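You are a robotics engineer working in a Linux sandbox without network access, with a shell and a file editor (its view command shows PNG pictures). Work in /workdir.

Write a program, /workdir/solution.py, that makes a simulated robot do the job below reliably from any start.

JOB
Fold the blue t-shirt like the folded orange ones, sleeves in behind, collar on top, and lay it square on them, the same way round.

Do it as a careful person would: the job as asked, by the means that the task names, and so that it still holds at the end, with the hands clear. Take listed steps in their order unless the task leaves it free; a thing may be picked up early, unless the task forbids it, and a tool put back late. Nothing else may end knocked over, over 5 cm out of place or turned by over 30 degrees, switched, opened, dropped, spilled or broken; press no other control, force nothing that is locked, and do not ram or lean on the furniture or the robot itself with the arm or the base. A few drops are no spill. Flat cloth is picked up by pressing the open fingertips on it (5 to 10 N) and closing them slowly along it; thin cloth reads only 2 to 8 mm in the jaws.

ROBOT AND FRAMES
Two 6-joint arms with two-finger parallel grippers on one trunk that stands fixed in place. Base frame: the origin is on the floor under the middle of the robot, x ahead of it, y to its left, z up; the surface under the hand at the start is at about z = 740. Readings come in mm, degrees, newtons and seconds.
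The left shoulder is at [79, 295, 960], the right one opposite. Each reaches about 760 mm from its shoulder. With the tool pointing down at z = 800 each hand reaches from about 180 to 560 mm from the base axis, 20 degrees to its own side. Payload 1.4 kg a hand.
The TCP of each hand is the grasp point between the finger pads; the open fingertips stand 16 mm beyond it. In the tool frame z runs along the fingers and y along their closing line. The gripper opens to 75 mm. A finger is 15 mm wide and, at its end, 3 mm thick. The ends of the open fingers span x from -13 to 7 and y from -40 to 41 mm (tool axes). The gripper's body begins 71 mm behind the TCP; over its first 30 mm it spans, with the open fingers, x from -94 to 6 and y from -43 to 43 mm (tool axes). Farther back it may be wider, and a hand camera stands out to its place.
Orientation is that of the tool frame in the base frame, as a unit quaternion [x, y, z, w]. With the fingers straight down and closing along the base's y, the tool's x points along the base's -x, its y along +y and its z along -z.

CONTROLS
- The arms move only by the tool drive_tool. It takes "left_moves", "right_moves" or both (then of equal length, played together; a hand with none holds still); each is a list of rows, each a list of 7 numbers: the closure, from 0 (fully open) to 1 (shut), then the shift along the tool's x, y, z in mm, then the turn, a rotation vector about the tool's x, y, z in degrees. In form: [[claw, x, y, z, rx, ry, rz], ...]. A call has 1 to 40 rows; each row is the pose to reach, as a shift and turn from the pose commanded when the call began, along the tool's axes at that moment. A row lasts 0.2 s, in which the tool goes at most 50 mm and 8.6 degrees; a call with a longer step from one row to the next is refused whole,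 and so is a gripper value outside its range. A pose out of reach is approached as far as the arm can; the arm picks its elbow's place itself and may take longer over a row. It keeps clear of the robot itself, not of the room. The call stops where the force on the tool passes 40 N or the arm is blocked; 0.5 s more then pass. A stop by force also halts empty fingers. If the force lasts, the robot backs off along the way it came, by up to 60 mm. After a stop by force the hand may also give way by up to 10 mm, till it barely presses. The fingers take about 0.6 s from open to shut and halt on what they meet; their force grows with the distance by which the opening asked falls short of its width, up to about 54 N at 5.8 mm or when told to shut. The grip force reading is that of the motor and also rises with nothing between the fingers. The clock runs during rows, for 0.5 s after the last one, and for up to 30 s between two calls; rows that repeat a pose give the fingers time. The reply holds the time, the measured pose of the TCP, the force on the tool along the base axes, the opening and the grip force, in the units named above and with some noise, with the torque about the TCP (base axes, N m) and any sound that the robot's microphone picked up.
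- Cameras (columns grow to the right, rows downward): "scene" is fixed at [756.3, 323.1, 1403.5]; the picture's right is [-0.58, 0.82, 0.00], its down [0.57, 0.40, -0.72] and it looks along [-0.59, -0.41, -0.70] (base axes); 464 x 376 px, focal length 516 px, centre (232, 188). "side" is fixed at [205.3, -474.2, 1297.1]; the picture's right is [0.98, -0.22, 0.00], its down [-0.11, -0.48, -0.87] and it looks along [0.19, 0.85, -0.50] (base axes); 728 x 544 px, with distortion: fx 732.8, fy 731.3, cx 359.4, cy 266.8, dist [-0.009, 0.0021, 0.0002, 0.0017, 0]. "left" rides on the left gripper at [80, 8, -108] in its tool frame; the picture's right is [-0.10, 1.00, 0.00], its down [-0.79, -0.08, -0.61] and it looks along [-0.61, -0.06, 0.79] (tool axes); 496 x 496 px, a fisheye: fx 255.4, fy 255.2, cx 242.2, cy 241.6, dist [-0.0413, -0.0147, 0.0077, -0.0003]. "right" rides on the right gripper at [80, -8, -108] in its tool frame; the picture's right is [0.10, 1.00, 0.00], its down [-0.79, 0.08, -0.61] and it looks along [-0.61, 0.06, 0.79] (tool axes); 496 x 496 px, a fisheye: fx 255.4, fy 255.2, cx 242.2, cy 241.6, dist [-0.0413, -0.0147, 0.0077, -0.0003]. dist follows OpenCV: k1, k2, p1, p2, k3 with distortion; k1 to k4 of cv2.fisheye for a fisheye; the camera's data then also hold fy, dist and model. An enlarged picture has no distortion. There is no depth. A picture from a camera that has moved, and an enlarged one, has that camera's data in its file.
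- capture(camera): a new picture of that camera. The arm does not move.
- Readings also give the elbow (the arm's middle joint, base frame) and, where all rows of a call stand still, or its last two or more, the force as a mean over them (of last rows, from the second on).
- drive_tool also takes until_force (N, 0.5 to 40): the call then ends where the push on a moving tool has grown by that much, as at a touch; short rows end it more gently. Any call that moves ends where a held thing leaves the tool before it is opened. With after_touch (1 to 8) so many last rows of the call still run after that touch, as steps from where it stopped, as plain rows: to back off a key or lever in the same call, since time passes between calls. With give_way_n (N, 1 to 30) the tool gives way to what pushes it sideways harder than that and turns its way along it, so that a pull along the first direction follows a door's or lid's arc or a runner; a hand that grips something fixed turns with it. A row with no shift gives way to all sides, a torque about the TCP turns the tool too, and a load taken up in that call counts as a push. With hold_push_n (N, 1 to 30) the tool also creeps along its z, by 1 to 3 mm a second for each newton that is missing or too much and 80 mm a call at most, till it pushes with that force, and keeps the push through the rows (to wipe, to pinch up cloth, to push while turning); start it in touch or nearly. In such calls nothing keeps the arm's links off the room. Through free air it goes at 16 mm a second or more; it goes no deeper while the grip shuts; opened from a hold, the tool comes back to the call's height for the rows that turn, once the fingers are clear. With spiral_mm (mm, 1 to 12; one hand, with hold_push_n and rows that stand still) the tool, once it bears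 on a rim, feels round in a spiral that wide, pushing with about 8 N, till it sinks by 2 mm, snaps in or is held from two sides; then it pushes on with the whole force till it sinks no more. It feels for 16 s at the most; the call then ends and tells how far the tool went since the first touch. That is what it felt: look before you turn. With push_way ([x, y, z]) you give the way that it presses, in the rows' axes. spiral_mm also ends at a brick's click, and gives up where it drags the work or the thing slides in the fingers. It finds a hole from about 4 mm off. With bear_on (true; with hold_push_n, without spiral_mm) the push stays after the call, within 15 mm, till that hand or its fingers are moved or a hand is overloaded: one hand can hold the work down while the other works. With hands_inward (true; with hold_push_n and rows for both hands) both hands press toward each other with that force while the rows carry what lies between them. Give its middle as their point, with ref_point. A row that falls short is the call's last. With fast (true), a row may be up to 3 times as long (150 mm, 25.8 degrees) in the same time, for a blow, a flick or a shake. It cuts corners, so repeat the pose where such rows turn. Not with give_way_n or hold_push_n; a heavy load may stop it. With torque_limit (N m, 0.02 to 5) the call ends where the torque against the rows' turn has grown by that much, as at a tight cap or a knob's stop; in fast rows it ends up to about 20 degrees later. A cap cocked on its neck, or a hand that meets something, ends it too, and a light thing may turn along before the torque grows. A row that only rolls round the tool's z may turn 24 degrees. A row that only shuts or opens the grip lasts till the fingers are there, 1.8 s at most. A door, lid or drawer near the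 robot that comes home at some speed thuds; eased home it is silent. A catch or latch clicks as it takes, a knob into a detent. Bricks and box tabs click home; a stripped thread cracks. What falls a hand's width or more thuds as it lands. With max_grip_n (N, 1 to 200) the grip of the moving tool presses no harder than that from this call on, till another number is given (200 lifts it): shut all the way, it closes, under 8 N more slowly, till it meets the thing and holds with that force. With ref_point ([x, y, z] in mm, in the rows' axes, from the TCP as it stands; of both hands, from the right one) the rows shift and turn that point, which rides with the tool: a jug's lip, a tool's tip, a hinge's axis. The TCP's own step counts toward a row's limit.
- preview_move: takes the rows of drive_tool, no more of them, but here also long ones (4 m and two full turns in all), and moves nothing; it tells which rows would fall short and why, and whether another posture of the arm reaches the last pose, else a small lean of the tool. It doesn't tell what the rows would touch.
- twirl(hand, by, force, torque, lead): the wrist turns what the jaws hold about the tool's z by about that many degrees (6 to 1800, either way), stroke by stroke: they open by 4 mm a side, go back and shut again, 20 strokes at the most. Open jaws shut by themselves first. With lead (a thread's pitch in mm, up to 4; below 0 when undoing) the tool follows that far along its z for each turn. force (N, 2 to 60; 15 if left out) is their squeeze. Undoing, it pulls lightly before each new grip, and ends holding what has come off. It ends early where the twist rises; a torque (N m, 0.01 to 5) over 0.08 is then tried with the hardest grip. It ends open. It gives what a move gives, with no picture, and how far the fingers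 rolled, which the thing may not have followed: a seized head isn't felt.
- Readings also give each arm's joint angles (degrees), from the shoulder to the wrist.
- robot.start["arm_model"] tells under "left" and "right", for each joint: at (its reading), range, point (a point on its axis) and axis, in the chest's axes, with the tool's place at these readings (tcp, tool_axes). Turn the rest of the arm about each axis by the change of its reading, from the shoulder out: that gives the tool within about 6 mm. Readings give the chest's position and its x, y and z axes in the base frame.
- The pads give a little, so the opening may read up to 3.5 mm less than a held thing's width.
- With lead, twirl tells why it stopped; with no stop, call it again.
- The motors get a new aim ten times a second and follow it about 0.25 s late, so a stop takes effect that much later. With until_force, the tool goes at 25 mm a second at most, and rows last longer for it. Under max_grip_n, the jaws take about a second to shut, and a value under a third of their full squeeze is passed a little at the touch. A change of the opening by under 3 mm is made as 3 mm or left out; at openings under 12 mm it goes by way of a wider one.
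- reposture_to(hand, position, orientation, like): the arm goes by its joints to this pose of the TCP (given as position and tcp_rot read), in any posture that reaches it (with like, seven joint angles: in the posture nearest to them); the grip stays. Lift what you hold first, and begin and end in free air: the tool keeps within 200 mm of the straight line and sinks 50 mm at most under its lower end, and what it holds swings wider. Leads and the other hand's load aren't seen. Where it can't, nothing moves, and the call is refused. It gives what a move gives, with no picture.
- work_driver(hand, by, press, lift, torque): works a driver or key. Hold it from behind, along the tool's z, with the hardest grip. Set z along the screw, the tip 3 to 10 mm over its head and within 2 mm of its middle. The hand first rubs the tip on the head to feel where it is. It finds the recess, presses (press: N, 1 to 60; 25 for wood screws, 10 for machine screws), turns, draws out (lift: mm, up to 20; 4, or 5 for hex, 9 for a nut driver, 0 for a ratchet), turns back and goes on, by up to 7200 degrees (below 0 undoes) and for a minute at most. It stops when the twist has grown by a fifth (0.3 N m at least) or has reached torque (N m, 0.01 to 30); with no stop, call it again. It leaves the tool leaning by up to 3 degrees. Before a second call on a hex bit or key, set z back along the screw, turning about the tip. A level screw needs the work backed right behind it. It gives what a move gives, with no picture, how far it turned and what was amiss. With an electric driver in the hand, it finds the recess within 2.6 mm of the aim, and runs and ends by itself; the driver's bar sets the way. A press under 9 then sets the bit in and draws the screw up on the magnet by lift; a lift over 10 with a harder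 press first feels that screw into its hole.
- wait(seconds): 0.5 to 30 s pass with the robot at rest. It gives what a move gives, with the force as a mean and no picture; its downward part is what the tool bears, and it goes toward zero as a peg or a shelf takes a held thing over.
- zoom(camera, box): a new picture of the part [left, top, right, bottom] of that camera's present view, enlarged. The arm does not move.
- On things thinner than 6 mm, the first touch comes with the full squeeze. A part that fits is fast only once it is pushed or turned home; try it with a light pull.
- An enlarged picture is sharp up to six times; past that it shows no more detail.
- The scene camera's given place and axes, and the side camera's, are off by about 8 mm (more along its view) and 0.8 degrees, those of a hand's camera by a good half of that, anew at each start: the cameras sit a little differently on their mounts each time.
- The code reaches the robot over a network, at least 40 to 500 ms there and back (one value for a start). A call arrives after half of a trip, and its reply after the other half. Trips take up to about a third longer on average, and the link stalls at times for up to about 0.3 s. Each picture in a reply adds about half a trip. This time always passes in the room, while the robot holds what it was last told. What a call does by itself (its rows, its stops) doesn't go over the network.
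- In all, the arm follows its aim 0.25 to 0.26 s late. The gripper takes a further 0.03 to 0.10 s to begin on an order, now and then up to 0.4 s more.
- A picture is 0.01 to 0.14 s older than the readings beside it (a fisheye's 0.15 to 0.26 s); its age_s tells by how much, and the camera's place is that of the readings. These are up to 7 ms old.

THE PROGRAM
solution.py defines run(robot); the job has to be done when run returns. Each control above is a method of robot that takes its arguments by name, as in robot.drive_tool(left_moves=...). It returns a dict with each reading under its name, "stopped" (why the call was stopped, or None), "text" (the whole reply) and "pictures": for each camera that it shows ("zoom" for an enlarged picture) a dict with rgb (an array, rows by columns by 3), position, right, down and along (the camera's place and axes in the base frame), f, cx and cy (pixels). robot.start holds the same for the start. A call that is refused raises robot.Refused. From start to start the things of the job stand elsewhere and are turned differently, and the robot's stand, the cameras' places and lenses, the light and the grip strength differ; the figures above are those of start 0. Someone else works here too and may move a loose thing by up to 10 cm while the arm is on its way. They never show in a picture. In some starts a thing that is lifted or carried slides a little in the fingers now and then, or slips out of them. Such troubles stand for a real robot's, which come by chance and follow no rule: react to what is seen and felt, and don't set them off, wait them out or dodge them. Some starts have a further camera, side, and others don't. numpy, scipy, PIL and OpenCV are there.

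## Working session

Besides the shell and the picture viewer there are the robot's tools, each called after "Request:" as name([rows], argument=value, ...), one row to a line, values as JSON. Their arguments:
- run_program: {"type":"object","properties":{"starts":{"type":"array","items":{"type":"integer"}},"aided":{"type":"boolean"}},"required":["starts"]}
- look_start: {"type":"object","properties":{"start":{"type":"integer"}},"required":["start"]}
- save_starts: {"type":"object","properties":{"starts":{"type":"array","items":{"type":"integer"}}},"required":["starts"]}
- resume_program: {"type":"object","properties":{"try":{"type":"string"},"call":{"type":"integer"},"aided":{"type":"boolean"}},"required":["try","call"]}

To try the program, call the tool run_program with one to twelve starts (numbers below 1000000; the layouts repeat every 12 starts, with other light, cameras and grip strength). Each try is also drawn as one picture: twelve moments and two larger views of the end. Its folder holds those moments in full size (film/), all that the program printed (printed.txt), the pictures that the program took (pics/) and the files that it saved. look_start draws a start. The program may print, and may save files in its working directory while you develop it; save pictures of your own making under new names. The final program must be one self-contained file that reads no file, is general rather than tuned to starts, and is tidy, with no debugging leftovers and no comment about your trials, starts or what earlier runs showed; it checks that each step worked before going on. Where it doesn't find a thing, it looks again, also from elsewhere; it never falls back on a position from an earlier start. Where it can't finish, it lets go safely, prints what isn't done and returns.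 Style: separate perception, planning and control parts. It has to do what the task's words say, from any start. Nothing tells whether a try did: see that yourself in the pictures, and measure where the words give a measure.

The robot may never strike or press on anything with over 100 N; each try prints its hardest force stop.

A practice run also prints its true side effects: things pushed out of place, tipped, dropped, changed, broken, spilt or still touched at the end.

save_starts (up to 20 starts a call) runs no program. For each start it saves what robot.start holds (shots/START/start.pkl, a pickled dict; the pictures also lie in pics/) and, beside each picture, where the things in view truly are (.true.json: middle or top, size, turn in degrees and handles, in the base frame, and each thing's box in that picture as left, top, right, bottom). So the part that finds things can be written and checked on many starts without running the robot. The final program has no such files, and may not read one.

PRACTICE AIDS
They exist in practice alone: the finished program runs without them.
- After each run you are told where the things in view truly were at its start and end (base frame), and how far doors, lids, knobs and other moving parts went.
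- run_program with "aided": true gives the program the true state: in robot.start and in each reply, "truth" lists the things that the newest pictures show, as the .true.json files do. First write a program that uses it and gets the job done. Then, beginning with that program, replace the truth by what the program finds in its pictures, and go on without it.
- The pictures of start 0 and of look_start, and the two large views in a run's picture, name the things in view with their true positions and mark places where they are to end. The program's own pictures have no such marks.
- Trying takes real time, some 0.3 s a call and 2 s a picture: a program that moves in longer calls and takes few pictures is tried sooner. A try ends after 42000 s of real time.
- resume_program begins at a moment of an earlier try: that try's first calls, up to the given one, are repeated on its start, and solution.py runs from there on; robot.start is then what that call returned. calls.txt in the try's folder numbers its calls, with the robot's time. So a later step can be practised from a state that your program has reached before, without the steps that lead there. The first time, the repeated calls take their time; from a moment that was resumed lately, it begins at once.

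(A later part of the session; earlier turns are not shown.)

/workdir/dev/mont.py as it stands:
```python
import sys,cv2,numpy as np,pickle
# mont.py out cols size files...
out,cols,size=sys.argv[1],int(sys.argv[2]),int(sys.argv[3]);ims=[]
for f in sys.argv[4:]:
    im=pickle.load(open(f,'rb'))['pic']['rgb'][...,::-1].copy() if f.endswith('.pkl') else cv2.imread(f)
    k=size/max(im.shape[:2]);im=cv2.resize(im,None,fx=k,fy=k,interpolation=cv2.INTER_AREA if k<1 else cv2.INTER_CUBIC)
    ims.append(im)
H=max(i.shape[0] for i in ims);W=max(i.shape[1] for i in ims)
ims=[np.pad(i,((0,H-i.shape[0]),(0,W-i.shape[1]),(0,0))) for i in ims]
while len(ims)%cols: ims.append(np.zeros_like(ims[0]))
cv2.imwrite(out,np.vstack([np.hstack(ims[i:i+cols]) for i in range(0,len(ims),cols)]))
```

Request:
run_program(starts=[84,85,86,87,88,89,90,91,92,93,94,95], aided=true)

```text
start 84: the program ran to its end; ended at 933 s after 652 calls; force stops 0; side effects: none; picture: runs/040_start84/film.png
truly, at the start (base frame, mm): blue t-shirt middle [490.0, 77.0, 766.0], its own corners (two of the hem, then the upper outer ends) [[435.0, 53.0, 746.0], [461.0, 100.0, 742.0], [500.0, 44.0, 741.0], [487.0, 223.0, 747.0]], the middle of its top edge [529.0, 116.0, 742.0], 20% lying open; folded orange t-shirt middle [559.0, -316.0, 771.0], turned -92.0 degrees; folded orange t-shirt middle [557.0, -315.0, 750.0], turned -95.0 degrees
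truly, at the end (base frame, mm): blue t-shirt middle [340.0, 178.0, 751.0], its own corners (two of the hem, then the upper outer ends) [[530.0, 300.0, 742.0], [465.0, -19.0, 749.0], [273.0, -63.0, 744.0], [305.0, 428.0, 741.0]], the middle of its top edge [365.0, 157.0, 748.0], 50% lying open; folded orange t-shirt middle [569.0, -301.0, 750.0], turned -86.0 degrees; folded orange t-shirt middle [569.0, -308.0, 771.0], turned -83.0 degrees
30 steps ['>> TIMEOUT\n']

start 85: the program ran to its end; ended at 610 s after 363 calls; force stops 0; side effects: none; picture: runs/040_start85/film.png
truly, at the start (base frame, mm): blue t-shirt middle [498.0, 130.0, 766.0], its own corners (two of the hem, then the upper outer ends) [[442.0, 109.0, 746.0], [471.0, 155.0, 742.0], [507.0, 96.0, 741.0], [504.0, 276.0, 747.0]], the middle of its top edge [540.0, 166.0, 742.0], 20% lying open; folded orange t-shirt middle [450.0, -377.0, 771.0], turned -80.0 degrees; folded orange t-shirt middle [450.0, -367.0, 750.0], turned -83.0 degrees
truly, at the end (base frame, mm): blue t-shirt middle [447.0, -375.0, 794.0], its own corners (two of the hem, then the upper outer ends) [[521.0, -342.0, 793.0], [568.0, -412.0, 785.0], [500.0, -329.0, 807.0], [506.0, -369.0, 792.0]], the middle of its top edge [570.0, -370.0, 783.0], 29% lying open; folded orange t-shirt middle [459.0, -369.0, 771.0], turned -81.0 degrees; folded orange t-shirt middle [460.0, -362.0, 750.0], turned -83.0 degrees
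27 steps ['>> DONE None False\n']

start 86: the program ran to its end; ended at 801 s after 474 calls; force stops 0; side effects: none; picture: runs/040_start86/film.png
truly, at the start (base frame, mm): blue t-shirt middle [445.0, -49.0, 766.0], its own corners (two of the hem, then the upper outer ends) [[386.0, -50.0, 746.0], [428.0, -17.0, 742.0], [442.0, -84.0, 741.0], [498.0, 87.0, 747.0]], the middle of its top edge [497.0, -29.0, 742.0], 20% lying open; folded orange t-shirt middle [494.0, -412.0, 771.0], turned -107.0 degrees; folded orange t-shirt middle [492.0, -409.0, 750.0], turned -110.0 degrees
truly, at the end (base frame, mm): blue t-shirt middle [432.0, 5.0, 748.0], its own corners (two of the hem, then the upper outer ends) [[263.0, -132.0, 781.0], [283.0, 137.0, 749.0], [520.0, 179.0, 768.0], [571.0, -161.0, 757.0]], the middle of its top edge [610.0, 12.0, 742.0], 66% lying open; folded orange t-shirt middle [494.0, -412.0, 771.0], turned -107.0 degrees; folded orange t-shirt middle [492.0, -409.0, 750.0], turned -110.0 degrees
25 steps ['>> TIMEOUT\n']

start 87: the program ran to its end; ended at 425 s after 290 calls; force stops 0; side effects: none; picture: runs/040_start87/film.png
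truly, at the start (base frame, mm): blue t-shirt middle [553.0, 35.0, 766.0], its own corners (two of the hem, then the upper outer ends) [[507.0, -4.0, 746.0], [518.0, 49.0, 742.0], [572.0, 6.0, 741.0], [508.0, 174.0, 747.0]], the middle of its top edge [580.0, 83.0, 742.0], 20% lying open; folded orange t-shirt middle [443.0, -321.0, 771.0], turned -93.0 degrees; folded orange t-shirt middle [441.0, -320.0, 750.0], turned -96.0 degrees
truly, at the end (base frame, mm): blue t-shirt middle [444.0, -314.0, 793.0], its own corners (two of the hem, then the upper outer ends) [[554.0, -297.0, 793.0], [526.0, -431.0, 795.0], [497.0, -299.0, 788.0], [498.0, -352.0, 794.0]], the middle of its top edge [562.0, -306.0, 790.0], 29% lying open; folded orange t-shirt middle [454.0, -312.0, 771.0], turned -95.0 degrees; folded orange t-shirt middle [451.0, -314.0, 750.0], turned -97.0 degrees
21 steps ['>> DONE None False\n']

start 88: the program ran to its end; ended at 100 s after 108 calls; force stops 0; side effects: none; picture: runs/040_start88/film.png
truly, at the start (base frame, mm): blue t-shirt middle [459.0, -356.0, 766.0], its own corners (two of the hem, then the upper outer ends) [[419.0, -313.0, 746.0], [472.0, -321.0, 742.0], [431.0, -377.0, 741.0], [596.0, -305.0, 747.0]], the middle of its top edge [509.0, -381.0, 742.0], 20% lying open; folded orange t-shirt middle [141.0, -578.0, 771.0], turned -158.0 degrees; folded orange t-shirt middle [146.0, -572.0, 750.0], turned -161.0 degrees
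truly, at the end (base frame, mm): blue t-shirt middle [459.0, -356.0, 766.0], its own corners (two of the hem, then the upper outer ends) [[419.0, -313.0, 746.0], [472.0, -321.0, 742.0], [431.0, -377.0, 741.0], [596.0, -305.0, 747.0]], the middle of its top edge [509.0, -381.0, 742.0], 20% lying open
0 steps ['>> FAILED Traceback (most recent call last):\n']

start 89: the program ran to its end; ended at 403 s after 266 calls; force stops 0; side effects: ct pile was pushed out of place; picture: runs/040_start89/film.png
truly, at the start (base frame, mm): blue t-shirt middle [392.0, 265.0, 766.0], its own corners (two of the hem, then the upper outer ends) [[383.0, 206.0, 746.0], [357.0, 253.0, 742.0], [425.0, 256.0, 741.0], [266.0, 339.0, 747.0]], the middle of its top edge [380.0, 319.0, 742.0], 20% lying open; folded orange t-shirt middle [611.0, 74.0, 771.0], turned -58.0 degrees; folded orange t-shirt middle [609.0, 73.0, 750.0], turned -61.0 degrees
truly, at the end (base frame, mm): blue t-shirt middle [373.0, 336.0, 752.0], its own corners (two of the hem, then the upper outer ends) [[328.0, 90.0, 748.0], [448.0, 253.0, 775.0], [309.0, 588.0, 748.0], [418.0, 213.0, 741.0]], the middle of its top edge [478.0, 475.0, 748.0], 47% lying open
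16 steps ['>> FAILED Traceback (most recent call last):\n']

start 90: the program ran to its end; ended at 929 s after 620 calls; force stops 0; side effects: none; picture: runs/040_start90/film.png
truly, at the start (base frame, mm): blue t-shirt middle [551.0, -87.0, 766.0], its own corners (two of the hem, then the upper outer ends) [[498.0, -113.0, 746.0], [521.0, -65.0, 742.0], [563.0, -120.0, 741.0], [541.0, 59.0, 747.0]], the middle of its top edge [589.0, -46.0, 742.0], 20% lying open; folded orange t-shirt middle [536.0, -462.0, 771.0], turned -105.0 degrees; folded orange t-shirt middle [534.0, -460.0, 750.0], turned -108.0 degrees
truly, at the end (base frame, mm): blue t-shirt middle [535.0, -451.0, 793.0], its own corners (two of the hem, then the upper outer ends) [[669.0, -408.0, 793.0], [636.0, -567.0, 789.0], [587.0, -474.0, 787.0], [587.0, -486.0, 796.0]], the middle of its top edge [651.0, -440.0, 790.0], 30% lying open; folded orange t-shirt middle [542.0, -456.0, 771.0], turned -98.0 degrees; folded orange t-shirt middle [541.0, -460.0, 750.0], turned -101.0 degrees
50 steps ['>> TIMEOUT\n']

start 91: the program ran to its end; ended at 934 s after 542 calls; force stops 0; side effects: none; picture: runs/040_start91/film.png
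truly, at the start (base frame, mm): blue t-shirt middle [427.0, 49.0, 766.0], its own corners (two of the hem, then the upper outer ends) [[373.0, 24.0, 746.0], [397.0, 72.0, 742.0], [438.0, 16.0, 741.0], [419.0, 195.0, 747.0]], the middle of its top edge [465.0, 89.0, 742.0], 20% lying open; folded orange t-shirt middle [416.0, -426.0, 771.0], turned -103.0 degrees; folded orange t-shirt middle [415.0, -426.0, 750.0], turned -106.0 degrees
truly, at the end (base frame, mm): blue t-shirt middle [428.0, 122.0, 745.0], its own corners (two of the hem, then the upper outer ends) [[554.0, 370.0, 743.0], [274.0, 358.0, 753.0], [359.0, -16.0, 741.0], [659.0, 44.0, 741.0]], the middle of its top edge [435.0, -90.0, 742.0], 83% lying open; folded orange t-shirt middle [415.0, -426.0, 750.0], turned -106.0 degrees; folded orange t-shirt middle [416.0, -426.0, 771.0], turned -103.0 degrees
41 steps ['>> TIMEOUT\n']

start 92: the program ran to its end; ended at 794 s after 628 calls; force stops 0; side effects: none; picture: runs/040_start92/film.png
truly, at the start (base frame, mm): blue t-shirt middle [281.0, -335.0, 766.0], its own corners (two of the hem, then the upper outer ends) [[235.0, -296.0, 746.0], [289.0, -298.0, 742.0], [256.0, -359.0, 741.0], [410.0, -266.0, 747.0]], the middle of its top edge [333.0, -352.0, 742.0], 20% lying open; folded orange t-shirt middle [109.0, -698.0, 771.0], turned -122.0 degrees; folded orange t-shirt middle [115.0, -691.0, 750.0], turned -125.0 degrees
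truly, at the end (base frame, mm): blue t-shirt middle [378.0, -229.0, 751.0], its own corners (two of the hem, then the upper outer ends) [[281.0, -35.0, 755.0], [361.0, -141.0, 759.0], [288.0, -461.0, 747.0], [491.0, -110.0, 741.0]], the middle of its top edge [507.0, -371.0, 742.0], 47% lying open; folded orange t-shirt middle [109.0, -698.0, 771.0], turned -122.0 degrees; folded orange t-shirt middle [115.0, -691.0, 750.0], turned -125.0 degrees
34 steps ['>> TIMEOUT\n']

start 93: the program ran to its end; ended at 409 s after 270 calls; force stops 0; side effects: none; picture: runs/040_start93/film.png
truly, at the start (base frame, mm): blue t-shirt middle [520.0, 70.0, 766.0], its own corners (two of the hem, then the upper outer ends) [[461.0, 64.0, 746.0], [500.0, 101.0, 742.0], [520.0, 35.0, 741.0], [562.0, 210.0, 747.0]], the middle of its top edge [570.0, 95.0, 742.0], 20% lying open; folded orange t-shirt middle [512.0, -353.0, 771.0], turned -114.0 degrees; folded orange t-shirt middle [511.0, -345.0, 750.0], turned -116.0 degrees
truly, at the end (base frame, mm): blue t-shirt middle [507.0, -327.0, 797.0], its own corners (two of the hem, then the upper outer ends) [[588.0, -320.0, 792.0], [577.0, -373.0, 787.0], [569.0, -305.0, 816.0], [565.0, -328.0, 809.0]], the middle of its top edge [604.0, -367.0, 784.0], 26% lying open; folded orange t-shirt middle [499.0, -332.0, 771.0], turned -109.0 degrees; folded orange t-shirt middle [497.0, -329.0, 750.0], turned -112.0 degrees
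18 steps ['>> DONE None False\n']

start 94: the program ran to its end; ended at 264 s after 166 calls; force stops 0; side effects: none; picture: runs/040_start94/film.png
truly, at the start (base frame, mm): blue t-shirt middle [499.0, 90.0, 766.0], its own corners (two of the hem, then the upper outer ends) [[454.0, 51.0, 746.0], [464.0, 103.0, 742.0], [519.0, 61.0, 741.0], [451.0, 228.0, 747.0]], the middle of its top edge [525.0, 139.0, 742.0], 20% lying open; folded orange t-shirt middle [469.0, -329.0, 771.0], turned -65.0 degrees; folded orange t-shirt middle [466.0, -327.0, 750.0], turned -68.0 degrees
truly, at the end (base frame, mm): blue t-shirt middle [458.0, -347.0, 796.0], its own corners (two of the hem, then the upper outer ends) [[533.0, -270.0, 783.0], [591.0, -371.0, 792.0], [529.0, -313.0, 793.0], [499.0, -322.0, 793.0]], the middle of its top edge [558.0, -304.0, 783.0], 28% lying open; folded orange t-shirt middle [469.0, -329.0, 771.0], turned -65.0 degrees; folded orange t-shirt middle [466.0, -327.0, 750.0], turned -68.0 degrees
10 steps ['>> DONE None False\n']

start 95: the program ran to its end; ended at 875 s after 612 calls; force stops 0; side effects: none; picture: runs/040_start95/film.png
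truly, at the start (base frame, mm): blue t-shirt middle [500.0, 82.0, 766.0], its own corners (two of the hem, then the upper outer ends) [[446.0, 57.0, 746.0], [470.0, 105.0, 742.0], [511.0, 49.0, 741.0], [493.0, 228.0, 747.0]], the middle of its top edge [539.0, 122.0, 742.0], 20% lying open; folded orange t-shirt middle [569.0, -292.0, 771.0], turned -111.0 degrees; folded orange t-shirt middle [568.0, -286.0, 750.0], turned -114.0 degrees
truly, at the end (base frame, mm): blue t-shirt middle [547.0, -290.0, 795.0], its own corners (two of the hem, then the upper outer ends) [[665.0, -250.0, 783.0], [611.0, -321.0, 783.0], [620.0, -322.0, 806.0], [578.0, -301.0, 797.0]], the middle of its top edge [642.0, -333.0, 784.0], 28% lying open; folded orange t-shirt middle [546.0, -285.0, 771.0], turned -107.0 degrees; folded orange t-shirt middle [544.0, -284.0, 750.0], turned -110.0 degrees
36 steps ['>> TIMEOUT\n']
```

```bash
cd /workdir/runs; cat ../dev/short.py; python3 ../dev/short.py 040 84 85 86 87 88 89 90 91 92 93 94 95 | cut -c1-2500
```

```text
"one line per step: short.py run starts..."
import sys,re
for st in sys.argv[2:]:
    print('==',st);line=''
    for l in open(f'/workdir/runs/{sys.argv[1]}_start{st}/log.txt'):
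        if not l.startswith('>> '): continue
        l=l[3:].strip();w=l.split()
        if w[0]=='STEP':
            if line: print(line)
            line=f'{w[3]} {w[1]}'
        elif w[0]=='LOOK' and 'blue' in w[1]: line+=f' #{w[1][:2]}'
        elif w[0]=='lie' and ' fit' not in line: line+=f' fit{w[2]}{"U" if w[-1]=="True" else "d"}'
        elif w[0]=='HOLD': line+=f' {w[1][:4]} {w[2]} r{w[4]} g{w[6]} '+re.search(r'\] \S+ (-?\d+)',l).group(1)
        elif w[0]=='pinch': line+=' P'+'/'.join(re.findall(r'\], ([\d.]+)\)',l))
        elif w[0]=='taut': line+=f' ->{w[-1]}'
        elif w[0].endswith('_flaw'): line+=f' {w[0][:-5]} {w[1]} '+re.search(r'w (\[.*?\])',l).group(1).replace(', ',' ')+' '+l[l.index('out'):]
        elif w[0]=='PRINT': line+=' !'+' '.join(w[1:])[:70]
        elif w[0] in('tow','shove','DONE','TIMEOUT','FAILED','NO'): line+=' '+' '.join(w[:1 if w[0] in('tow','shove') else 6])
    print(line)
== 84
28 spread #02 fit322d outl 7.8 r0 g0.0 168 P3.6/7.4 ->391
52 spread #03 #04 fit402U outl 5.9 r1 g-0.0 297 P5.4/6.8 ->314
74 spread #05 #06 fit417d outl 5.9 r1 g-0.0 377 P5.0/7.6 ->371
96 spread #07 #08 fit397U outl 5.2 r0 g-0.0 331 P7.6/4.8 ->372
120 spread #09 fit512d seam 0.6 r0 g-1.0 380 P4.6/6.4 ->441
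138 spread #10 fit758U hem 4.3 r10 g0.0 269 P5.0/4.0 ->267
154 spread #11 #12 #13 fit419d seam 3.0 r2 g1.0 301 P7.0/3.6 ->354
186 spread #14 #15 fit443U seam 4.3 r0 g1.0 356 P4.8/6.0 ->412
210 spread #16 fit593U fold 0.8 r0 g1.0 405 P5.6/4.6
224 tuck #17 fit743U !flaws [0.7 0.2 0.6 0.8 0.3 0. 0.5] 97 87 P4.0/4.0
234 halve #18 strip 0.83 [211 204 194 199 198] out 11 fill 0.93 print [64, -21] crease 25 P6.2/8.0
244 stack #19 packet 0.73 [216 224 227 229 182] out 7 fill 0.9 print [-57, -18] crease 81 shove
258 stack #21 packet 0.74 [216 222 228 218 181] out 7 fill 0.89 print [-57, -19] crease 144 P6.0/6.0
274 inspect #23 packet 1.35 [207 215 237 242 221] out 14 fill 0.88 print [-71, -19] crease 481
278 restore #24 shove
286 restore #25
290 fetch #26 P8.6
300 spread #27 #28 fit296U outl 9.0 r0 g0.0 155 P7.2/7.6 ->147
322 spread #29 #30 #31 fit157U outl 6.4 r0 g0.0 211 P13.6/4.0 ->261
352 spread #32 fit221U outl 5.3 r0 g-0.0 268 P4.8/3.8 ->281
368 spread #33 #34 #35 fit243d outl 7.2 r1 g0.0 289 P6.2/4.0 ->357
398 spread #36 #37 #38 fit268d outl 5.9 r0 g0.0 200 P7.6/5.0 ->269
428 spread #39 #40 #41 fit388d outl 5.6 r0 g0.0 353 P4.2/5.4 ->471
460 spread #42 #43 #44 fit-171U outl 4.2 r0 g0.0 390 P4.8/4.4 ->462
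490 spread #45 #46 #47 fit320U outl 3.8 r0 g0.0 403 P4.0/4.6 ->522
522 spread #48 fit280d outl 4.1 r0 g0.0 341 P6.2/5.2 ->465
542 spread #49 #50 #51 fit-70U outl 3.7 r0 g0.0 405 P4.4/4.4 ->520
574 spread #52 fit340d outl 4.2 r0 g-0.0 380 P7.2/5.0 ->491
594 spread #53 #54 #55 fit210U outl 3.4 r0 g-0.0 402 P6.0/4.6 ->524
626 spread #56 #57 fit287d outl 3.8 r0 g0.0 364 P4.8/5.4 ->475 TIMEOUT
== 85
28 spread #02 fit311d outl 7.8 r0 g0.0 169 P3.1/7.5 ->165
44 spread #03 fit307d outl 5.6 r0 g-0.0 365 P7.1/4.4 ->423
62 spread #04 fit403U outl 4.3 r0 g0.0 410 P4.4/6.8 ->479
80 spread #05 fit496d hem 4.1 r1 g-0.0 281 P4.8/4.8 ->276
96 spread #06 fit368U seam 2.0 r2 g1.0 345 P4.8/3.4 ->355
112 spread #07 fit612U seam 3.4 r0 g1.0 323 P6.5/3.4 ->340
128 spread #08 fit716U fold 2.5 r0 g1.0 377 P5.4/3.4 ->395
144 tuck #09 fit629U !flaws [1.1 0.9 0.8 3.2 2.5 0.3 0.2] 125 84
150 spread fit629U seam 3.9 r0 g1.0 332 P4.8/3.4 ->347
160 spread #10 fit771U fold 1.1 r0 g1.0 395 P4.8/5.8 ->404
176 tuck #11 fit633U !flaws [1.5 1.4 0.2 2.9 2.3 0.3 0.1] 134 94
182 spread fit633U seam 4.5 r0 g1.0 329 P4.8/3.4 ->344
192 spread #12 fit716U seam 3.7 r0 g1.0 358 P3.7/5.1 ->376
208 spread #13 fit712U seam 4.2 r0 g1.0 342 P7.1/3.7 ->353 !spread: left hand would fall short: row 4 (row 4: the arm can't take t
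225 spread #14 fit534d seam 3.1 r0 g1.0 362 P5.1/3.1 ->381
241 spread #15 fit794U fold 0.8 r0 g1.0 396 P5.8/3.4 ->413
257 tuck #16 fit917U !flaws [ 0.7 0.1 0.6 0.5 0.2 0. -0.3] 100 107 P3.1/4.8
267 halve #17 strip 0.49 [202 184 181 179 187] out 12 fill 0.91 print [69, -8] crease 0 P0.0/2.7 !halve: a pinch came up empty
277 halve #18 strip 0.81 [203 176 173 181 188] out 19 fill 0.88 print [61, -5] crease 150 tow P3.4
287 halve #19 strip 0.56 [200 182 177 179 184] out 13 fill 0.9 print [67, -7] crease 6 tow P3.4
297 halve #20 strip 0.5 [194 179 179 182 188] out 12 fill 0.93 print [68, -7] crease 0 tow P2.0
307 halve #21 strip 0.5 [194 181 178 180 183] out 10 fill 0.94 print [68, -7] crease 12 P7.5/6.5
317 stack #22 packet 1.07 [189 184 189 199 209] out 14 fill 0.9 print [-34, -6] crease 0 shove
331 stack #24 packet 1.08 [188 184 189 197 209] out 14 fill 0.89 print [-34, -6] crease 0 P7.5/6.1
347 inspect #26 packet 0.68 [190 195 208 218 218] out 6 fill 0.9 print [-45, 0] crease 0 stack 0.39 [189 195 207 216 214] out 7 fill 0.9 print [-46, -3] crease 0
351 restore #27 shove
359 restore #28 DONE None False
== 86
28 spread #02 fit294d outl 7.6 r0 g0.0 173 P4.7/7.9 ->397
52 spread #03 fit448U outl 4.3 r0 g0.0 424 P4.0/4.0 ->488
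70 spread #04 fit606d hem 3.8 r0 g-0.0 294 P4.0/6.1 ->284
86 spread #05 fit377U seam 1.5 r0 g1.0 314 P5.8/7.2 ->321 NO ROOM point 9/13 R3 -21.8
102 spread #06 fit445U outl 5.6 r1 g0.0 374 P5.4/6.1 ->490
122 spread #07 fit398d outl 6.0 r1 g-0.0 301 P4.7/5.4 ->336
140 spread #08 fit467U hem 4.4 r1 g-0.0 267 P3.2/6.1 ->265
156 spread #09 fit395d seam 1.5 r0 g-1.0 313 P4.3/5.0 ->330
174 spread #10 fit585U outl 6.8 r19 g-0.0 403 P4.0/3.6 ->464
192 spread #11 fit295U outl 4.0 r0 g-0.0 406 P4.3/4.3 ->421
208 spread #12 fit446d outl 4.1 r0 g-0.0 369 P6.8/4.3 ->428
226 spread #13 fit320U outl 4.1 r0 g-0.0 359 P6.1/5.0 ->415
244 spread #14 fit21U outl 3.6 r0 g-0.0 316 P5.0/7.2 ->435
264 spread #15 fit231d outl 6.7 r0 g-0.0 273 P4.7/4.7 ->441
286 spread #16 fit215d outl 3.6 r0 g0.0 286 P4.7/4.7 ->408
306 spread #17 fit165d outl 7.8 r0 g0.0 280 P5.0/12.2 ->281
322 spread #18 fit159d outl 6.3 r0 g-0.0 221 P5.0/5.0 ->316
342 spread #19 fit466d hem 6.1 r7 g0.0 231 P6.1/6.8 ->215
358 spread #20 fit210U outl 5.8 r0 g0.0 244 P7.6/4.3 ->299
376 spread #21 fit417d seam 3.6 r0 g1.0 282 P3.6/3.2 ->381
398 spread #22 fit382U outl 5.3 r8 g-0.0 338 P4.7/4.0 ->340
414 spread #23 fit648U hem 4.3 r4 g-0.0 279 P5.4/4.0 ->260
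430 spread #24 fit494d outl 5.2 r5 g0.0 326 P5.0/5.4 ->367
448 spread #25 fit342U hem 4.4 r0 g-0.0 272 P6.8/4.3 ->260
464 spread #26 fit365d hem 5.5 r5 g-0.0 279 P16.6/5.0 !spread: a pinch came up empty TIMEOUT
== 87
32 spread #03 fit290d outl 7.7 r1 g0.0 172 P4.6/8.4 ->386
56 spread #04 fit304U outl 6.0 r1 g-0.0 315 P6.8/4.2 ->314
72 spread #05 fit822d hem 3.8 r0 g-0.0 297 P4.6/3.4 ->284
88 spread #06 fit487U seam 1.5 r0 g1.0 341 P4.2/4.2 ->386 NO ROOM point 9/13 R3 -2.8
106 spread #07 fit536U outl 5.9 r1 g-0.0 306 P5.7/4.2 ->308
122 spread #08 fit739d hem 3.8 r0 g-0.0 300 P4.2/5.3 ->291
138 spread #09 fit470U seam 1.5 r0 g1.0 361 P5.3/2.7 ->379 NO ROOM point 3/13 R3 -19.5
152 spread #10 fit630U fold 3.3 r0 g1.0 370 P6.8/4.2 ->388
168 tuck #11 fit388U !flaws [0.7 0.9 1.5 2.3 1.7 0.8 0.2] 123 121
174 spread fit388U fold 3.4 r0 g1.0 386 P7.2/4.2 ->401
184 tuck #12 fit647U !flaws [0.4 0.3 0.2 1.8 1.6 0.2 0. ] 109 101
190 spread fit647U seam 2.4 r0 g1.0 361 P8.0/3.0 ->377
200 spread #13 fit752U fold 1.4 r0 g1.0 420 P3.4/3.4
214 tuck #14 fit897U !flaws [0.4 0.6 0.3 0.4 0.2 0. 0.4] 116 102 P4.2/4.6
224 halve #15 strip 0.47 [207 191 189 196 199] out 11 fill 0.93 print [70, 0] crease 0 P7.6/6.1
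234 stack #16 packet 0.92 [200 210 217 233 202] out 14 fill 0.86 print [-36, 14] crease 0 shove
252 stack #19 packet 1.18 [200 205 214 227 202] out 18 fill 0.85 print [-36, 14] crease 0 P6.1/8.0
266 inspect #21 packet 0.85 [201 215 224 235 208] out 9 fill 0.87 print [-47, 10] crease 0 stack 0.5 [188 207 224 235 195] out 11 fill 0.87 print [-44, 8] crease 0
270 restore #22 shove
278 restore #23 shove
286 restore #24 DONE None False
== 88
 FAILED Traceback (most recent call last):
== 89
28 spread #02 shove
40 spread #04 shove
52 spread #06 shove
64 spread #08 shove
78 spread #10 fit293d outl 7.5 r0 g0.0 176 P3.4/8.4 ->401
102 spread #11 fit655U outl 4.1 r0 g-0.0 432 P4.6/3.8 ->497
120 spread #12 fit142d hem 3.9 r0 g-0.0 292 P4.2/4.2 ->309
136 spread #13 fit362U outl 6.0 r3 g0.0 302 P5.3/6.1 ->428
156 spread #14 fit342d hem 4.7 r0 g-0.0 368 P8.0/6.1 ->382
172 spread #15 fit607U outl 5.5 r0 g-0.3 261 P5.7/4.2 ->327
190 spread #16 fit586d seam 0.6 r0 g-1.0 383 P3.4/3.4 ->444
208 spread #17 fit783U seam 1.6 r1 g-1.0 394 P3.4/3.0 ->412
224 spread #18 fit690U seam 2.8 r2 g-1.0 391 P3.4/2.3 ->442
242 spread #19 fit827U outl 6.6 r12 g-0.0 445 P3.8/3.0 ->498
260 spread #20 fit254d FAILED Traceback (most recent call last):
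== 90
28 spread #02 fit295d outl 7.7 r1 g0.0 172 P4.0/7.6 ->381
52 spread #03 fit311U outl 5.6 r0 g-0.0 277 P3.8/4.0 ->332
70 spread #04 fit375d outl 5.4 r1 g0.0 218 P6.6/5.6 ->233
86 spread #05 fit276U seam 2.9 r0 g1.0 339 P6.2/7.0 ->352
104 spread #06 fit346U outl 5.9 r0 g-0.0 234 P3.8/4.6 ->277
122 spread #07 fit411d outl 4.6 r0 g-0.0 341 P5.6/5.0 ->393
140 spread #08 fit166U outl 4.9 r0 g-0.0 291 P5.8/4.0 ->307
156 spread #09 fit517d seam 4.0 r5 g1.0 342 P5.0/6.4 ->354
172 spread #10 fit535U hem 5.4 r10 g-0.0 258 P7.8/6.0 ->262
188 spread #11 fit443d seam 1.9 r1 g1.0 294 P3.6/4.0 ->362
208 spread #12 fit551U fold 2.3 r0 g1.0 388 P3.2/5.6 ->432
226 tuck #13 fit879U !flaws [0.4 1.2 0.2 0.4 0.1 0. 0.2] 132 93
232 spread fit879U fold 0.0 r0 g1.0 416 P6.2/3.8
240 tuck #14 fit893U !flaws [ 0.5 0.4 1.7 0.3 0.2 0. -0.4] 111 124
246 spread fit893U fold 6.5 r16 g1.0 422 P5.4/4.8
254 tuck #15 fit894U !flaws [0.5 0.5 1.5 0.5 0.2 0. 0. ] 114 120
260 spread fit894U fold 1.2 r0 g1.0 419 P3.2/4.6
268 tuck #16 fit796U !flaws [ 0.3 1. 1.2 0.3 0.2 0.1 -0. ] 127 116
274 spread fit796U seam 1.7 r0 g1.0 405 P4.0/3.6 ->417
284 spread #17 fit862U seam 2.3 r2 g1.0 426 P4.8/3.4 ->463
302 spread #18 fit839U fold 1.3 r0 g1.0 428 P4.6/3.8
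316 tuck #19 fit633U !flaws [ 0.2 0.9 1.6 0.5 0.2 0.6 -0.5] 124 122
322 spread fit633U fold 2.1 r0 g1.0 424 P3.2/3.2
330 tuck #20 fit861U !flaws [0.5 1.1 0.1 0.4 0.2 0. 0.1] 130 99
336 spread fit861U fold 1.3 r0 g1.0 431 P3.6/3.2
344 tuck #21 fit646U !flaws [ 0.4 0.8 1.6 0.3 0.1 0.6 -0.2] 121 122
350 spread fit646U fold 2.2 r0 g1.0 423 P3.4/3.8
358 tuck #22 fit900U !flaws [0.3 0.9 0.9 0.3 0.1 0. 0.1] 123 112 P4.0/4.6
368 halve #23 strip 0.42 [200 187 184 185 194] out 10 fill 0.93 print [70, 11] crease 0 P14.4/5.6
380 stack #24 packet 2.31 [183 222 242 220 227] out 27 fill 0.81 print [-40, -14] crease 925
386 spread fit240U outl 7.9 r1 g0.0 220 P6.8/10.2 ->231
396 spread #25 fit157U outl 9.4 r0 g-0.0 199 P6.0/8.0 ->202
412 spread #26 fit438d outl 5.1 r1 g-0.0 229 P6.2/5.0 ->229
428 spread #27 fit101U outl 6.1 r2 g-0.0 149 P10.4/4.0 ->144
444 spread #28 fit395d outl 5.6 r0 g0.0 340 P8.2/4.6 ->400
462 spread #29 fit390d hem 5.5 r1 g0.0 243 P4.2/3.6 ->258
478 spread #30 fit254U seam 1.7 r0 g1.0 336 P3.2/4.4 ->406
496 spread #31 fit1031U fold 0.0 r0 g1.0 418 P3.6/4.0
510 tuck #32 fit919U !flaws [ 0.5 0.5 1.5 0.3 0.1 0. -0.2] 115 122
516 spread fit919U fold 5.8 r12 g1.0 413 P3.8/4.8
524 tuck #33 fit889U !flaws [ 0.3 0.7 1.1 0.5 0.2 0. -0.1] 118 114
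530 spread fit889U fold 0.7 r0 g1.0 421 P3.2/3.6
538 tuck #34 fit877U !flaws [ 0.4 0.8 0.5 0.2 0.2 0. -0.3] 121 106 P3.8/4.8
548 halve #35 strip 0.81 [217 201 199 192 195] out 12 fill 0.9 print [69, 4] crease 6 P5.6/5.2
560 stack #36 packet 0.56 [207 221 223 227 218] out 6 fill 0.92 print [-45, 3] crease 69 shove
574 stack #38 packet 0.65 [207 219 221 221 215] out 10 fill 0.91 print [-46, 2] crease 69 shove
588 stack #40 packet 0.57 [207 220 223 223 219] out 7 fill 0.92 print [-45, 2] crease 81 P6.8/6.0
604 inspect #42 packet 1.41 [205 212 224 244 232] out 15 fill 0.87 print [-59, 13] crease 225
608 restore #43 shove
616 restore #44 TIMEOUT
== 91
28 spread #02 fit291d outl 7.7 r0 g0.0 173 P4.0/9.2 ->400
52 spread #03 fit524U outl 4.1 r0 g-0.0 437 P4.5/4.1 ->504
70 spread #04 fit646d hem 3.9 r1 g-0.0 296 P4.3/4.3 ->281
86 spread #05 fit411U seam 1.5 r0 g1.0 313 P5.6/7.0 ->317
104 spread #06 fit464U outl 5.9 r1 g-0.0 348 P4.7/5.8 ->362
120 spread #07 fit526d hem 4.0 r1 g-0.0 285 P4.3/5.0 ->276
136 spread #08 fit366U seam 1.5 r0 g1.0 343 P7.6/2.5 ->387
156 spread #09 fit572U seam 4.6 r0 g1.0 334 P6.7/3.8 ->376
174 spread #10 #11 #12 fit693U fold 0.7 r0 g1.0 404 P7.6/3.4
200 tuck #13 fit787U !flaws [1.1 0.3 0.4 0.7 0.4 0. 0.9] 108 90
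206 spread fit787U fold 0.1 r0 g1.0 409 P4.9/3.8
214 tuck #14 fit765U !flaws [0.5 0.1 1.1 0.5 0.2 0.2 0.1] 103 114
220 spread fit765U fold 0.9 r0 g1.0 413 P4.7/3.6
228 tuck #15 fit568U !flaws [1. 0.6 0.8 0.3 0.1 0.3 0.9] 115 85
234 spread fit568U fold 1.7 r0 g1.0 413 P3.2/3.4
242 tuck #16 fit848U !flaws [0.6 0.3 0.1 0.5 0.1 0. 0.3] 109 96 P3.6/4.1
252 halve #17 strip 0.69 [212 194 187 181 195] out 16 fill 0.88 print [75, 3] crease 6 P5.6/5.9
264 stack #18 packet 1.37 [192 203 205 231 238] out 21 fill 0.84 print [-38, 2] crease 6
270 spread fit161U outl 7.7 r0 g-0.0 191 P8.6/7.6 ->196
280 spread #19 fit259d outl 7.4 r0 g-0.0 180 P6.7/7.6 ->192
296 spread #20 fit51U outl 6.6 r0 g-0.0 215 P2.5/5.6 ->392
318 spread #21 fit403d seam 3.4 r0 g1.0 348 P4.1/3.4 ->408
336 spread #22 fit489U fold 1.9 r0 g1.0 386 P3.2/4.7 ->440
354 tuck #23 fit573U !flaws [0.7 0.1 0.1 0.8 0.8 0.3 0.3] 100 96 P3.4/4.3
364 halve #24 strip 1.5 [226 184 162 182 188] out 28 fill 0.8 print [68, 5] crease 25
370 spread fit330U outl 6.4 r0 g0.0 403 P7.4/25.6 !halve: a pinch came up empty
374 halve #25 strip 1.0 [212 187 170 175 170] out 23 fill 0.83 print [64, 0] crease 256 tow P3.4
384 halve #26 strip 1.25 [214 179 166 175 177] out 21 fill 0.83 print [66, 1] crease 662
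390 spread fit353U outl 6.3 r0 g-0.0 395 P6.8/6.1 ->391
400 spread #27 fit394U outl 5.4 r0 g-0.0 329 P4.9/4.3 ->380
418 spread #28 fit436d seam 3.8 r0 g1.0 277 P3.6/2.9 ->405
438 spread #29 fit391U fold 3.6 r0 g1.0 369 P3.1/3.4 ->431
456 tuck #30 fit503U !flaws [0.4 1.2 1.1 1.6 1.7 0.3 0.3] 72 115
462 spread fit503U fold 2.7 r0 g1.0 384 P5.9/3.4 ->442
474 tuck #31 fit417U !flaws [0.7 1.5 0.1 0.6 1. 0.6 0.6] 65 98
480 spread fit417U fold 3.4 r0 g1.0 390 P3.2/5.2 ->441
492 tuck #32 fit462U !flaws [0.7 1.8 0.2 0.7 1.3 0.2 0.1] 58 101
498 spread fit462U seam 2.7 r1 g1.0 379 P4.5/3.4 ->427
510 spread #33 fit507U fold 2.1 r0 g1.0 399 P4.9/3.8
524 tuck #34 fit592U !flaws [ 0.7 1.5 0.3 0.6 1.1 0.3 -0. ] 67 101
530 spread fit592U seam 2.4 r0 g1.0 371 P3.4/4.0 ->419 TIMEOUT
== 92
28 spread #02 #03 fit304d outl 8.3 r6 g-0.0 162 P3.5/10.5 ->208
52 spread #04 fit-24U outl 6.0 r0 g-0.0 248 P3.9/0.0 !spread: a pinch came up empty
62 spread #05 fit108U outl 6.2 r0 g-0.0 236 P3.9/3.1 ->446
86 spread #06 fit360U hem 4.1 r0 g-0.0 289 P4.7/5.1 ->384
106 spread #07 fit376d outl 5.8 r2 g-0.0 335 P6.2/5.5 ->504
128 spread #08 fit372d outl 5.7 r1 g0.0 200 P5.1/4.7 ->205
144 spread #09 fit362d seam 2.4 r0 g-1.0 360 P4.3/5.1 ->427
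162 spread #10 #11 #12 fit809U seam 1.5 r1 g1.0 397 P3.9/4.3 ->443
192 spread #13 fit932U hem 4.0 r10 g0.0 284 P5.1/3.5 ->294
208 spread #14 fit473d outl 5.7 r8 g0.0 293 P5.9/3.5 ->304
224 spread #15 fit276U outl 6.4 r1 g-0.0 256 P8.6/3.5 ->297
242 spread #16 fit405d outl 6.1 r4 g-0.0 290 P5.9/7.4 ->290
258 spread #17 fit393d outl 5.1 r0 g-0.0 273 P3.5/4.7 ->315
276 spread #18 fit403d outl 5.7 r6 g0.0 195 P5.1/5.9 ->180
292 spread #19 fit292U outl 5.8 r0 g0.0 311 P5.5/5.9 ->380
310 spread #20 fit-79U outl 4.7 r0 g-0.0 352 P3.5/3.9 ->423
328 spread #21 fit341d outl 6.1 r3 g-0.0 307 P3.9/7.0 ->411
348 spread #22 fit382U outl 5.2 r0 g-0.0 318 P4.3/8.2 ->301
364 spread #23 fit329U outl 5.2 r1 g-0.0 298 P4.3/5.1 ->305
380 spread #24 fit361d outl 5.3 r0 g-0.0 266 P5.1/9.0 ->281
396 spread #25 fit447U outl 6.2 r0 g0.0 316 P6.2/9.0 ->367
414 spread #26 fit-105U NO HOLD
420 fetch P6.2
428 spread #27 fit130U outl 7.1 r3 g0.0 316 P6.2/4.7 ->322
444 spread #28 fit92U outl 6.2 r2 g-0.0 219 P7.4/6.2 ->221
460 spread #29 fit-46U outl 5.7 r1 g-0.0 166 P4.3/2.7 ->233
478 spread #30 fit318d outl 4.9 r0 g-0.0 323 P2.7/3.9 ->393
496 spread #31 fit28U outl 5.9 r0 g0.0 382 P3.5/4.7 ->486
516 spread #32 fit329U outl 6.0 r2 g-0.0 322 P2.7/5.1 ->363
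534 spread #33 fit397d outl 4.5 r0 g-0.0 332 P3.9/7.0 ->386
552 spread #34 fit193U outl 5.9 r3 g0.0 368 P3.9/6.2 ->420
570 spread #35 fit439d outl 5.0 r9 g0.0 416 P4.7/6.2 ->469
588 spread #36 fit477d hem 3.7 r5 g-0.0 312 P4.7/5.1 ->423
608 spread #37 fit281d outl 5.8 r0 g-0.0 332 P3.5/6.6 ->456 TIMEOUT
== 93
28 spread #02 fit309d outl 7.7 r0 g0.0 167 P5.6/10.2 ->346
50 spread #03 fit245U outl 6.0 r1 g-0.0 268 P5.2/4.0 ->278
66 spread #04 fit575d hem 4.0 r2 g-0.0 287 P4.1/3.5 ->301
82 spread #05 fit393U seam 1.5 r0 g1.0 328 P3.7/4.4 ->347 NO ROOM point 9/13 R3 -18.7
98 spread #06 fit531U outl 5.0 r0 g-0.0 408 P4.5/7.1 ->417
114 spread #07 fit508U hem 3.9 r0 g-0.0 291 P3.7/3.7 ->331
132 spread #08 fit486U outl 5.8 r7 g0.3 303 P6.8/5.3 ->342
150 spread #09 fit652U seam 3.6 r0 g1.0 316 P4.7/5.0 ->331
166 spread #10 fit572U seam 4.1 r2 g1.0 371 P4.1/3.5 ->417
184 spread #11 fit872U fold 0.1 r0 g1.0 413 P3.9/4.2
198 tuck #12 fit644U !flaws [ 0.3 0. 0.8 0.2 0.1 0.6 -0.5] 103 110 P3.4/4.5
208 halve #13 strip 0.84 [199 190 187 184 182] out 12 fill 0.91 print [70, -21] crease 0 P7.4/5.5
218 stack #14 packet 1.15 [185 184 192 199 187] out 7 fill 0.9 print [-38, -18] crease 0 shove
232 stack #16 packet 1.22 [187 181 189 198 185] out 7 fill 0.9 print [-38, -17] crease 0 P8.3/6.7
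246 inspect #18 packet 0.9 [190 199 212 225 208] out 8 fill 0.86 print [-52, -19] crease 0 stack 0.98 [14 196 209 221 222] out 16 fill 0.87 print [-30, -11] crease 0
250 restore #19 shove
258 restore #20 shove
266 restore #21 DONE None False
== 94
28 spread #02 fit291d outl 7.6 r0 g0.0 173 P2.4/8.0 ->406
52 spread #03 fit593U outl 4.1 r0 g-0.0 457 P4.5/4.5 ->507
70 spread #04 fit287U hem 3.9 r1 g-0.0 297 P4.9/4.2 ->305
86 spread #05 fit439U seam 2.0 r2 g1.0 343 P2.4/3.1 ->412
106 spread #06 fit845U fold 0.1 r0 g1.0 412 P4.2/4.5
120 tuck #07 fit696U !flaws [ 0.2 0.5 0.1 0.2 0.1 0.5 -0.3] 113 99 P4.5/3.5
130 halve #08 strip 0.53 [198 188 185 180 184] out 10 fill 0.92 print [70, -13] crease 38 P7.0/13.6
142 stack #09 packet 0.91 [192 197 201 210 215] out 7 fill 0.91 print [-38, -9] crease 0 P6.6/5.9
158 inspect #11 packet 0.73 [188 200 213 220 222] out 7 fill 0.89 print [-45, -2] crease 0 stack 0.96 [189 203 215 222 216] out 21 fill 0.87 print [-51, -14] crease 0
162 restore #12 DONE None False
== 95
28 spread #02 fit304d outl 7.7 r0 g0.0 171 P4.2/7.8 ->392
52 spread #03 fit478U outl 4.1 r0 g-0.0 434 P4.6/3.0 ->452
68 spread #04 fit566U hem 4.0 r1 g-0.0 288 P4.4/4.4 ->281
84 spread #05 fit338U seam 2.5 r2 g1.0 284 P8.0/7.0 ->300
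102 spread #06 fit402U outl 5.1 r0 g-0.0 395 P6.8/8.4 ->439
120 spread #07 fit487d outl 4.3 r0 g0.0 435 P4.0/4.4 ->558
140 spread #08 fit447d outl 3.9 r2 g0.0 419 P6.5/4.4 ->469
158 spread #09 fit394d outl 4.1 r0 g-0.0 426 P6.3/6.3 ->542
178 spread #10 fit272d outl 4.7 r0 g0.0 380 P4.2/5.3 ->454
196 spread #11 fit260U outl 4.0 r0 g0.0 416 P20.9/4.9 !spread: a pinch came up empty
206 spread #12 fit227U outl 3.9 r0 g0.0 402 P21.1/4.6 !spread: a pinch came up empty
216 spread #13 fit192U outl 3.6 r0 g-0.0 396 P5.7/4.2 ->520
236 spread #14 fit272d outl 4.0 r0 g0.0 321 P6.5/4.8 ->449
256 spread #15 fit395d outl 4.3 r0 g-0.0 420 P6.3/4.0 ->540
276 spread #16 fit259d outl 4.2 r0 g-0.0 336 P4.4/4.4 ->456
296 spread #17 fit420U outl 3.7 r0 g-0.0 409 P6.8/4.6 ->534
316 spread #18 fit336d outl 3.3 r0 g0.0 343 P4.8/4.6 ->463
336 spread #19 fit209U outl 3.5 r0 g0.0 386 P6.1/4.6 ->550
358 spread #20 fit175d outl 3.5 r0 g0.0 331 P4.4/4.2 ->457
378 spread #21 fit286U outl 3.3 r0 g0.0 382 P5.5/4.0 ->548
400 spread #22 fit251d outl 3.6 r0 g0.0 340 P7.2/3.8 ->386
418 spread #23 fit193U outl 5.3 r0 g0.0 415 P4.2/4.2 ->539
438 spread #24 fit62d outl 3.5 r0 g-0.0 310 P7.4/4.8 ->358
456 spread #25 fit187d outl 5.4 r0 g-0.0 307 P3.6/11.0 ->435
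476 spread #26 fit184d outl 3.7 r0 g-0.0 306 P4.0/6.1 ->324
492 spread #27 fit498d seam 2.4 r0 g1.0 357 P3.8/3.2 ->423
510 spread #28 fit713U fold 0.7 r0 g1.0 405 P3.6/4.2
524 tuck #29 fit917U !flaws [0.2 0.4 0.1 0.2 0.1 0. 0.1] 113 96 P4.8/4.2
534 halve #30 strip 0.35 [202 195 187 184 194] out 8 fill 0.93 print [71, -1] crease 0 P5.5/7.2
546 stack #31 packet 0.66 [187 200 213 216 219] out 6 fill 0.92 print [-41, -12] crease 0 shove
560 stack #33 packet 0.6 [184 199 210 214 217] out 6 fill 0.91 print [-42, -12] crease 0 shove
574 stack #35 packet 0.6 [184 200 212 215 217] out 5 fill 0.91 print [-42, -12] crease 0 P6.5/5.3
588 inspect #37 packet 1.29 [192 204 227 244 225] out 10 fill 0.84 print [-53, -5] crease 62
592 restore #38 shove
600 restore #39 shove
608 restore #40 TIMEOUT
```

```bash
cd /workdir/runs; python3 ../dev/mont.py /tmp/m.png 4 420 040_start{84,85,87,90,93,94,95}/top_*inspect* 040_start91/top_18*; for s in 88 89; do grep -A14 FAILED 040_start$s/log.txt | tail -9 | cut -c1-200; done; grep LOOK 040_start88/log.txt; grep -E 'packet_flaw|stack_flaw|lay start|pile lay|frame' 040_start{84,90,95}/log.txt | grep -B12 -E 'packet_flaw (1.35|1.41|1.29)' | cut -c10-260 | grep -v frame
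```

```text
    ~~~~~~~~~~~~~~~~~^^
  File "/workdir/dev/sol.py", line 2209, in get_bearings
    self.look_at_pile(self.search(Picture.orange, PILED, pictures))
    ~~~~~~~~~~~~~~~~~^^^^^^^^^^^^^^^^^^^^^^^^^^^^^^^^^^^^^^^^^^^^^^
  File "/workdir/dev/trial.py", line 85, in look_at_pile
    def look_at_pile(s,*a): super().look_at_pile(*a);said('pile',rect(s.space.pile))
                            ~~~~~~~~~~~~~~~~~~~~^^^^
  File "/workdir/dev/sol.py", line 2235, in look_at_pile
    raise Failure("the pile of orange shirts was not found")
    ~~~~~~~~~~^^^^^^^^^^^^^
  File "/workdir/dev/sol.py", line 2163, in go_on
    step, failures = step(), 0
                     ~~~~^^
  File "/workdir/dev/trial.py", line 93, in step
    s.step=name;said('STEP',name,'call',s.robot.n,'t',s.arms.reply['time_s']);return getattr(Job,name)(s,*a)
                                                                                     ~~~~~~~~~~~~~~~~~^^^^^^
  File "/workdir/dev/sol.py", line 2341, in spread
    plan = self.planner.spreading(lie, [self.varied(hold) for hold in possible_holds(lie, self.laid)], self.arms.row)
>> LOOK 01_start_orange area 6481 print 0 cut True centre None {'corners': [[337.0, -409.0, 770.0], [532.0, -452.0, 743.0], [595.0, -292.0, 748.0], [385.0, -251.0, 745.0]], 'top_z': 820.0, 'lies_open': 0.2}
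>> LOOK 02_start_orange area 2237 print 0 cut False centre None {'corners': [[337.0, -409.0, 770.0], [532.0, -452.0, 743.0], [595.0, -292.0, 748.0], [385.0, -251.0, 745.0]], 'top_z': 820.0, 'lies_open': 0.2}
>> LOOK 03_start_orange area 4325 print 0 cut False centre None {'corners': [[337.0, -409.0, 770.0], [532.0, -452.0, 743.0], [595.0, -292.0, 748.0], [385.0, -251.0, 745.0]], 'top_z': 820.0, 'lies_open': 0.2}
84/log.txt:>> lay start [[542, 269, 944, 95, -25, -7], [554, 131, 944, 95, 65, -14]] held [0, 40] toes [24, 24] skews [0, 0] end [[314, 249, 755, 94, -5, 0], [326, 111, 755, 95, 45, 0]]
84/log.txt:>> lay start [[542, 269, 944, 95, -25, -7], [554, 131, 944, 95, 65, -14]] held [0, 40] toes [24, 24] skews [0, 0] end [[314, 249, 755, 94, -5, 0], [326, 111, 755, 95, 45, 0]]
84/log.txt:>> packet_flaw 0.73 w [216, 224, 227, 229, 182] bounds [[-126, -114], [121, 116]] out 7 fill 0.9 print [-57, -18] crease 81
84/log.txt:>> packet_flaw 0.74 w [216, 222, 228, 218, 181] bounds [[-127, -113], [121, 116]] out 7 fill 0.89 print [-57, -19] crease 144
84/log.txt:>> pile lay [448, -233] 7 155 210
84/log.txt:>> lay start [[652, -130, 991, -67, 45, 70], [671, -284, 991, 83, 40, -35]] held [20, 41] toes [0, 0] skews [16, 14] end [[439, -156, 796, -67, 25, 13], [458, -310, 796, 83, 40, 0]]
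84/log.txt:>> packet_flaw 1.35 w [207, 215, 237, 242, 221] bounds [[-126, -117], [121, 125]] out 14 fill 0.88 print [-71, -19] crease 481

90/log.txt:>> lay start [[517, 241, 944, -50, 20, 0], [577, 112, 944, 125, 65, -63]] held [0, 45] toes [20, 32] skews [15, -10] end [[310, 144, 755, -50, 0, -8], [370, 16, 755, 125, 45, -6]]
90/log.txt:>> lay start [[517, 241, 944, -50, 20, 0], [577, 112, 944, 125, 65, -63]] held [0, 45] toes [20, 32] skews [15, -10] end [[310, 144, 755, -50, 0, -8], [370, 16, 755, 125, 45, -6]]
90/log.txt:>> packet_flaw 0.56 w [207, 221, 223, 227, 218] bounds [[-119, -115], [114, 113]] out 6 fill 0.92 print [-45, 3] crease 69
90/log.txt:>> packet_flaw 0.65 w [207, 219, 221, 221, 215] bounds [[-120, -117], [114, 111]] out 10 fill 0.91 print [-46, 2] crease 69
90/log.txt:>> packet_flaw 0.57 w [207, 220, 223, 223, 219] bounds [[-119, -116], [114, 113]] out 7 fill 0.92 print [-45, 2] crease 81
90/log.txt:>> pile lay [456, -301] 19 161 196
90/log.txt:>> lay start [[620, -159, 977, -49, 60, 56], [672, -312, 977, 91, 35, -42]] held [-1, 35] toes [0, 0] skews [22, 18] end [[429, -224, 796, -49, 40, 0], [482, -377, 796, 91, 30, 0]]
90/log.txt:>> packet_flaw 1.41 w [205, 212, 224, 244, 232] bounds [[-123, -120], [116, 125]] out 15 fill 0.87 print [-59, 13] crease 225

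95/log.txt:>> lay start [[542, 265, 944, 90, -30, -14], [553, 135, 944, 105, 80, -21]] held [0, 45] toes [28, 32] skews [-5, -10] end [[314, 245, 755, 90, -5, 0], [326, 115, 755, 105, 45, 2]]
95/log.txt:>> lay start [[542, 265, 944, 90, -30, -14], [553, 135, 944, 105, 80, -21]] held [0, 45] toes [28, 32] skews [-5, -10] end [[314, 245, 755, 90, -5, 0], [326, 115, 755, 105, 45, 2]]
95/log.txt:>> packet_flaw 0.66 w [187, 200, 213, 216, 219] bounds [[-116, -110], [112, 109]] out 6 fill 0.92 print [-41, -12] crease 0
95/log.txt:>> packet_flaw 0.6 w [184, 199, 210, 214, 217] bounds [[-118, -109], [113, 108]] out 6 fill 0.91 print [-42, -12] crease 0
95/log.txt:>> packet_flaw 0.6 w [184, 200, 212, 215, 217] bounds [[-119, -109], [113, 108]] out 5 fill 0.91 print [-42, -12] crease 0
95/log.txt:>> pile lay [456, -68] 8 131 194
95/log.txt:>> lay start [[644, 24, 975, -64, 40, 35], [662, -106, 975, 91, 65, -35]] held [25, 46] toes [9, 21] skews [19, 6] end [[447, -3, 796, -64, 25, 0], [464, -133, 796, 91, 45, 0]]
95/log.txt:>> packet_flaw 1.29 w [192, 204, 227, 244, 225] bounds [[-118, -120], [114, 122]] out 10 fill 0.84 print [-53, -5] crease 62
```

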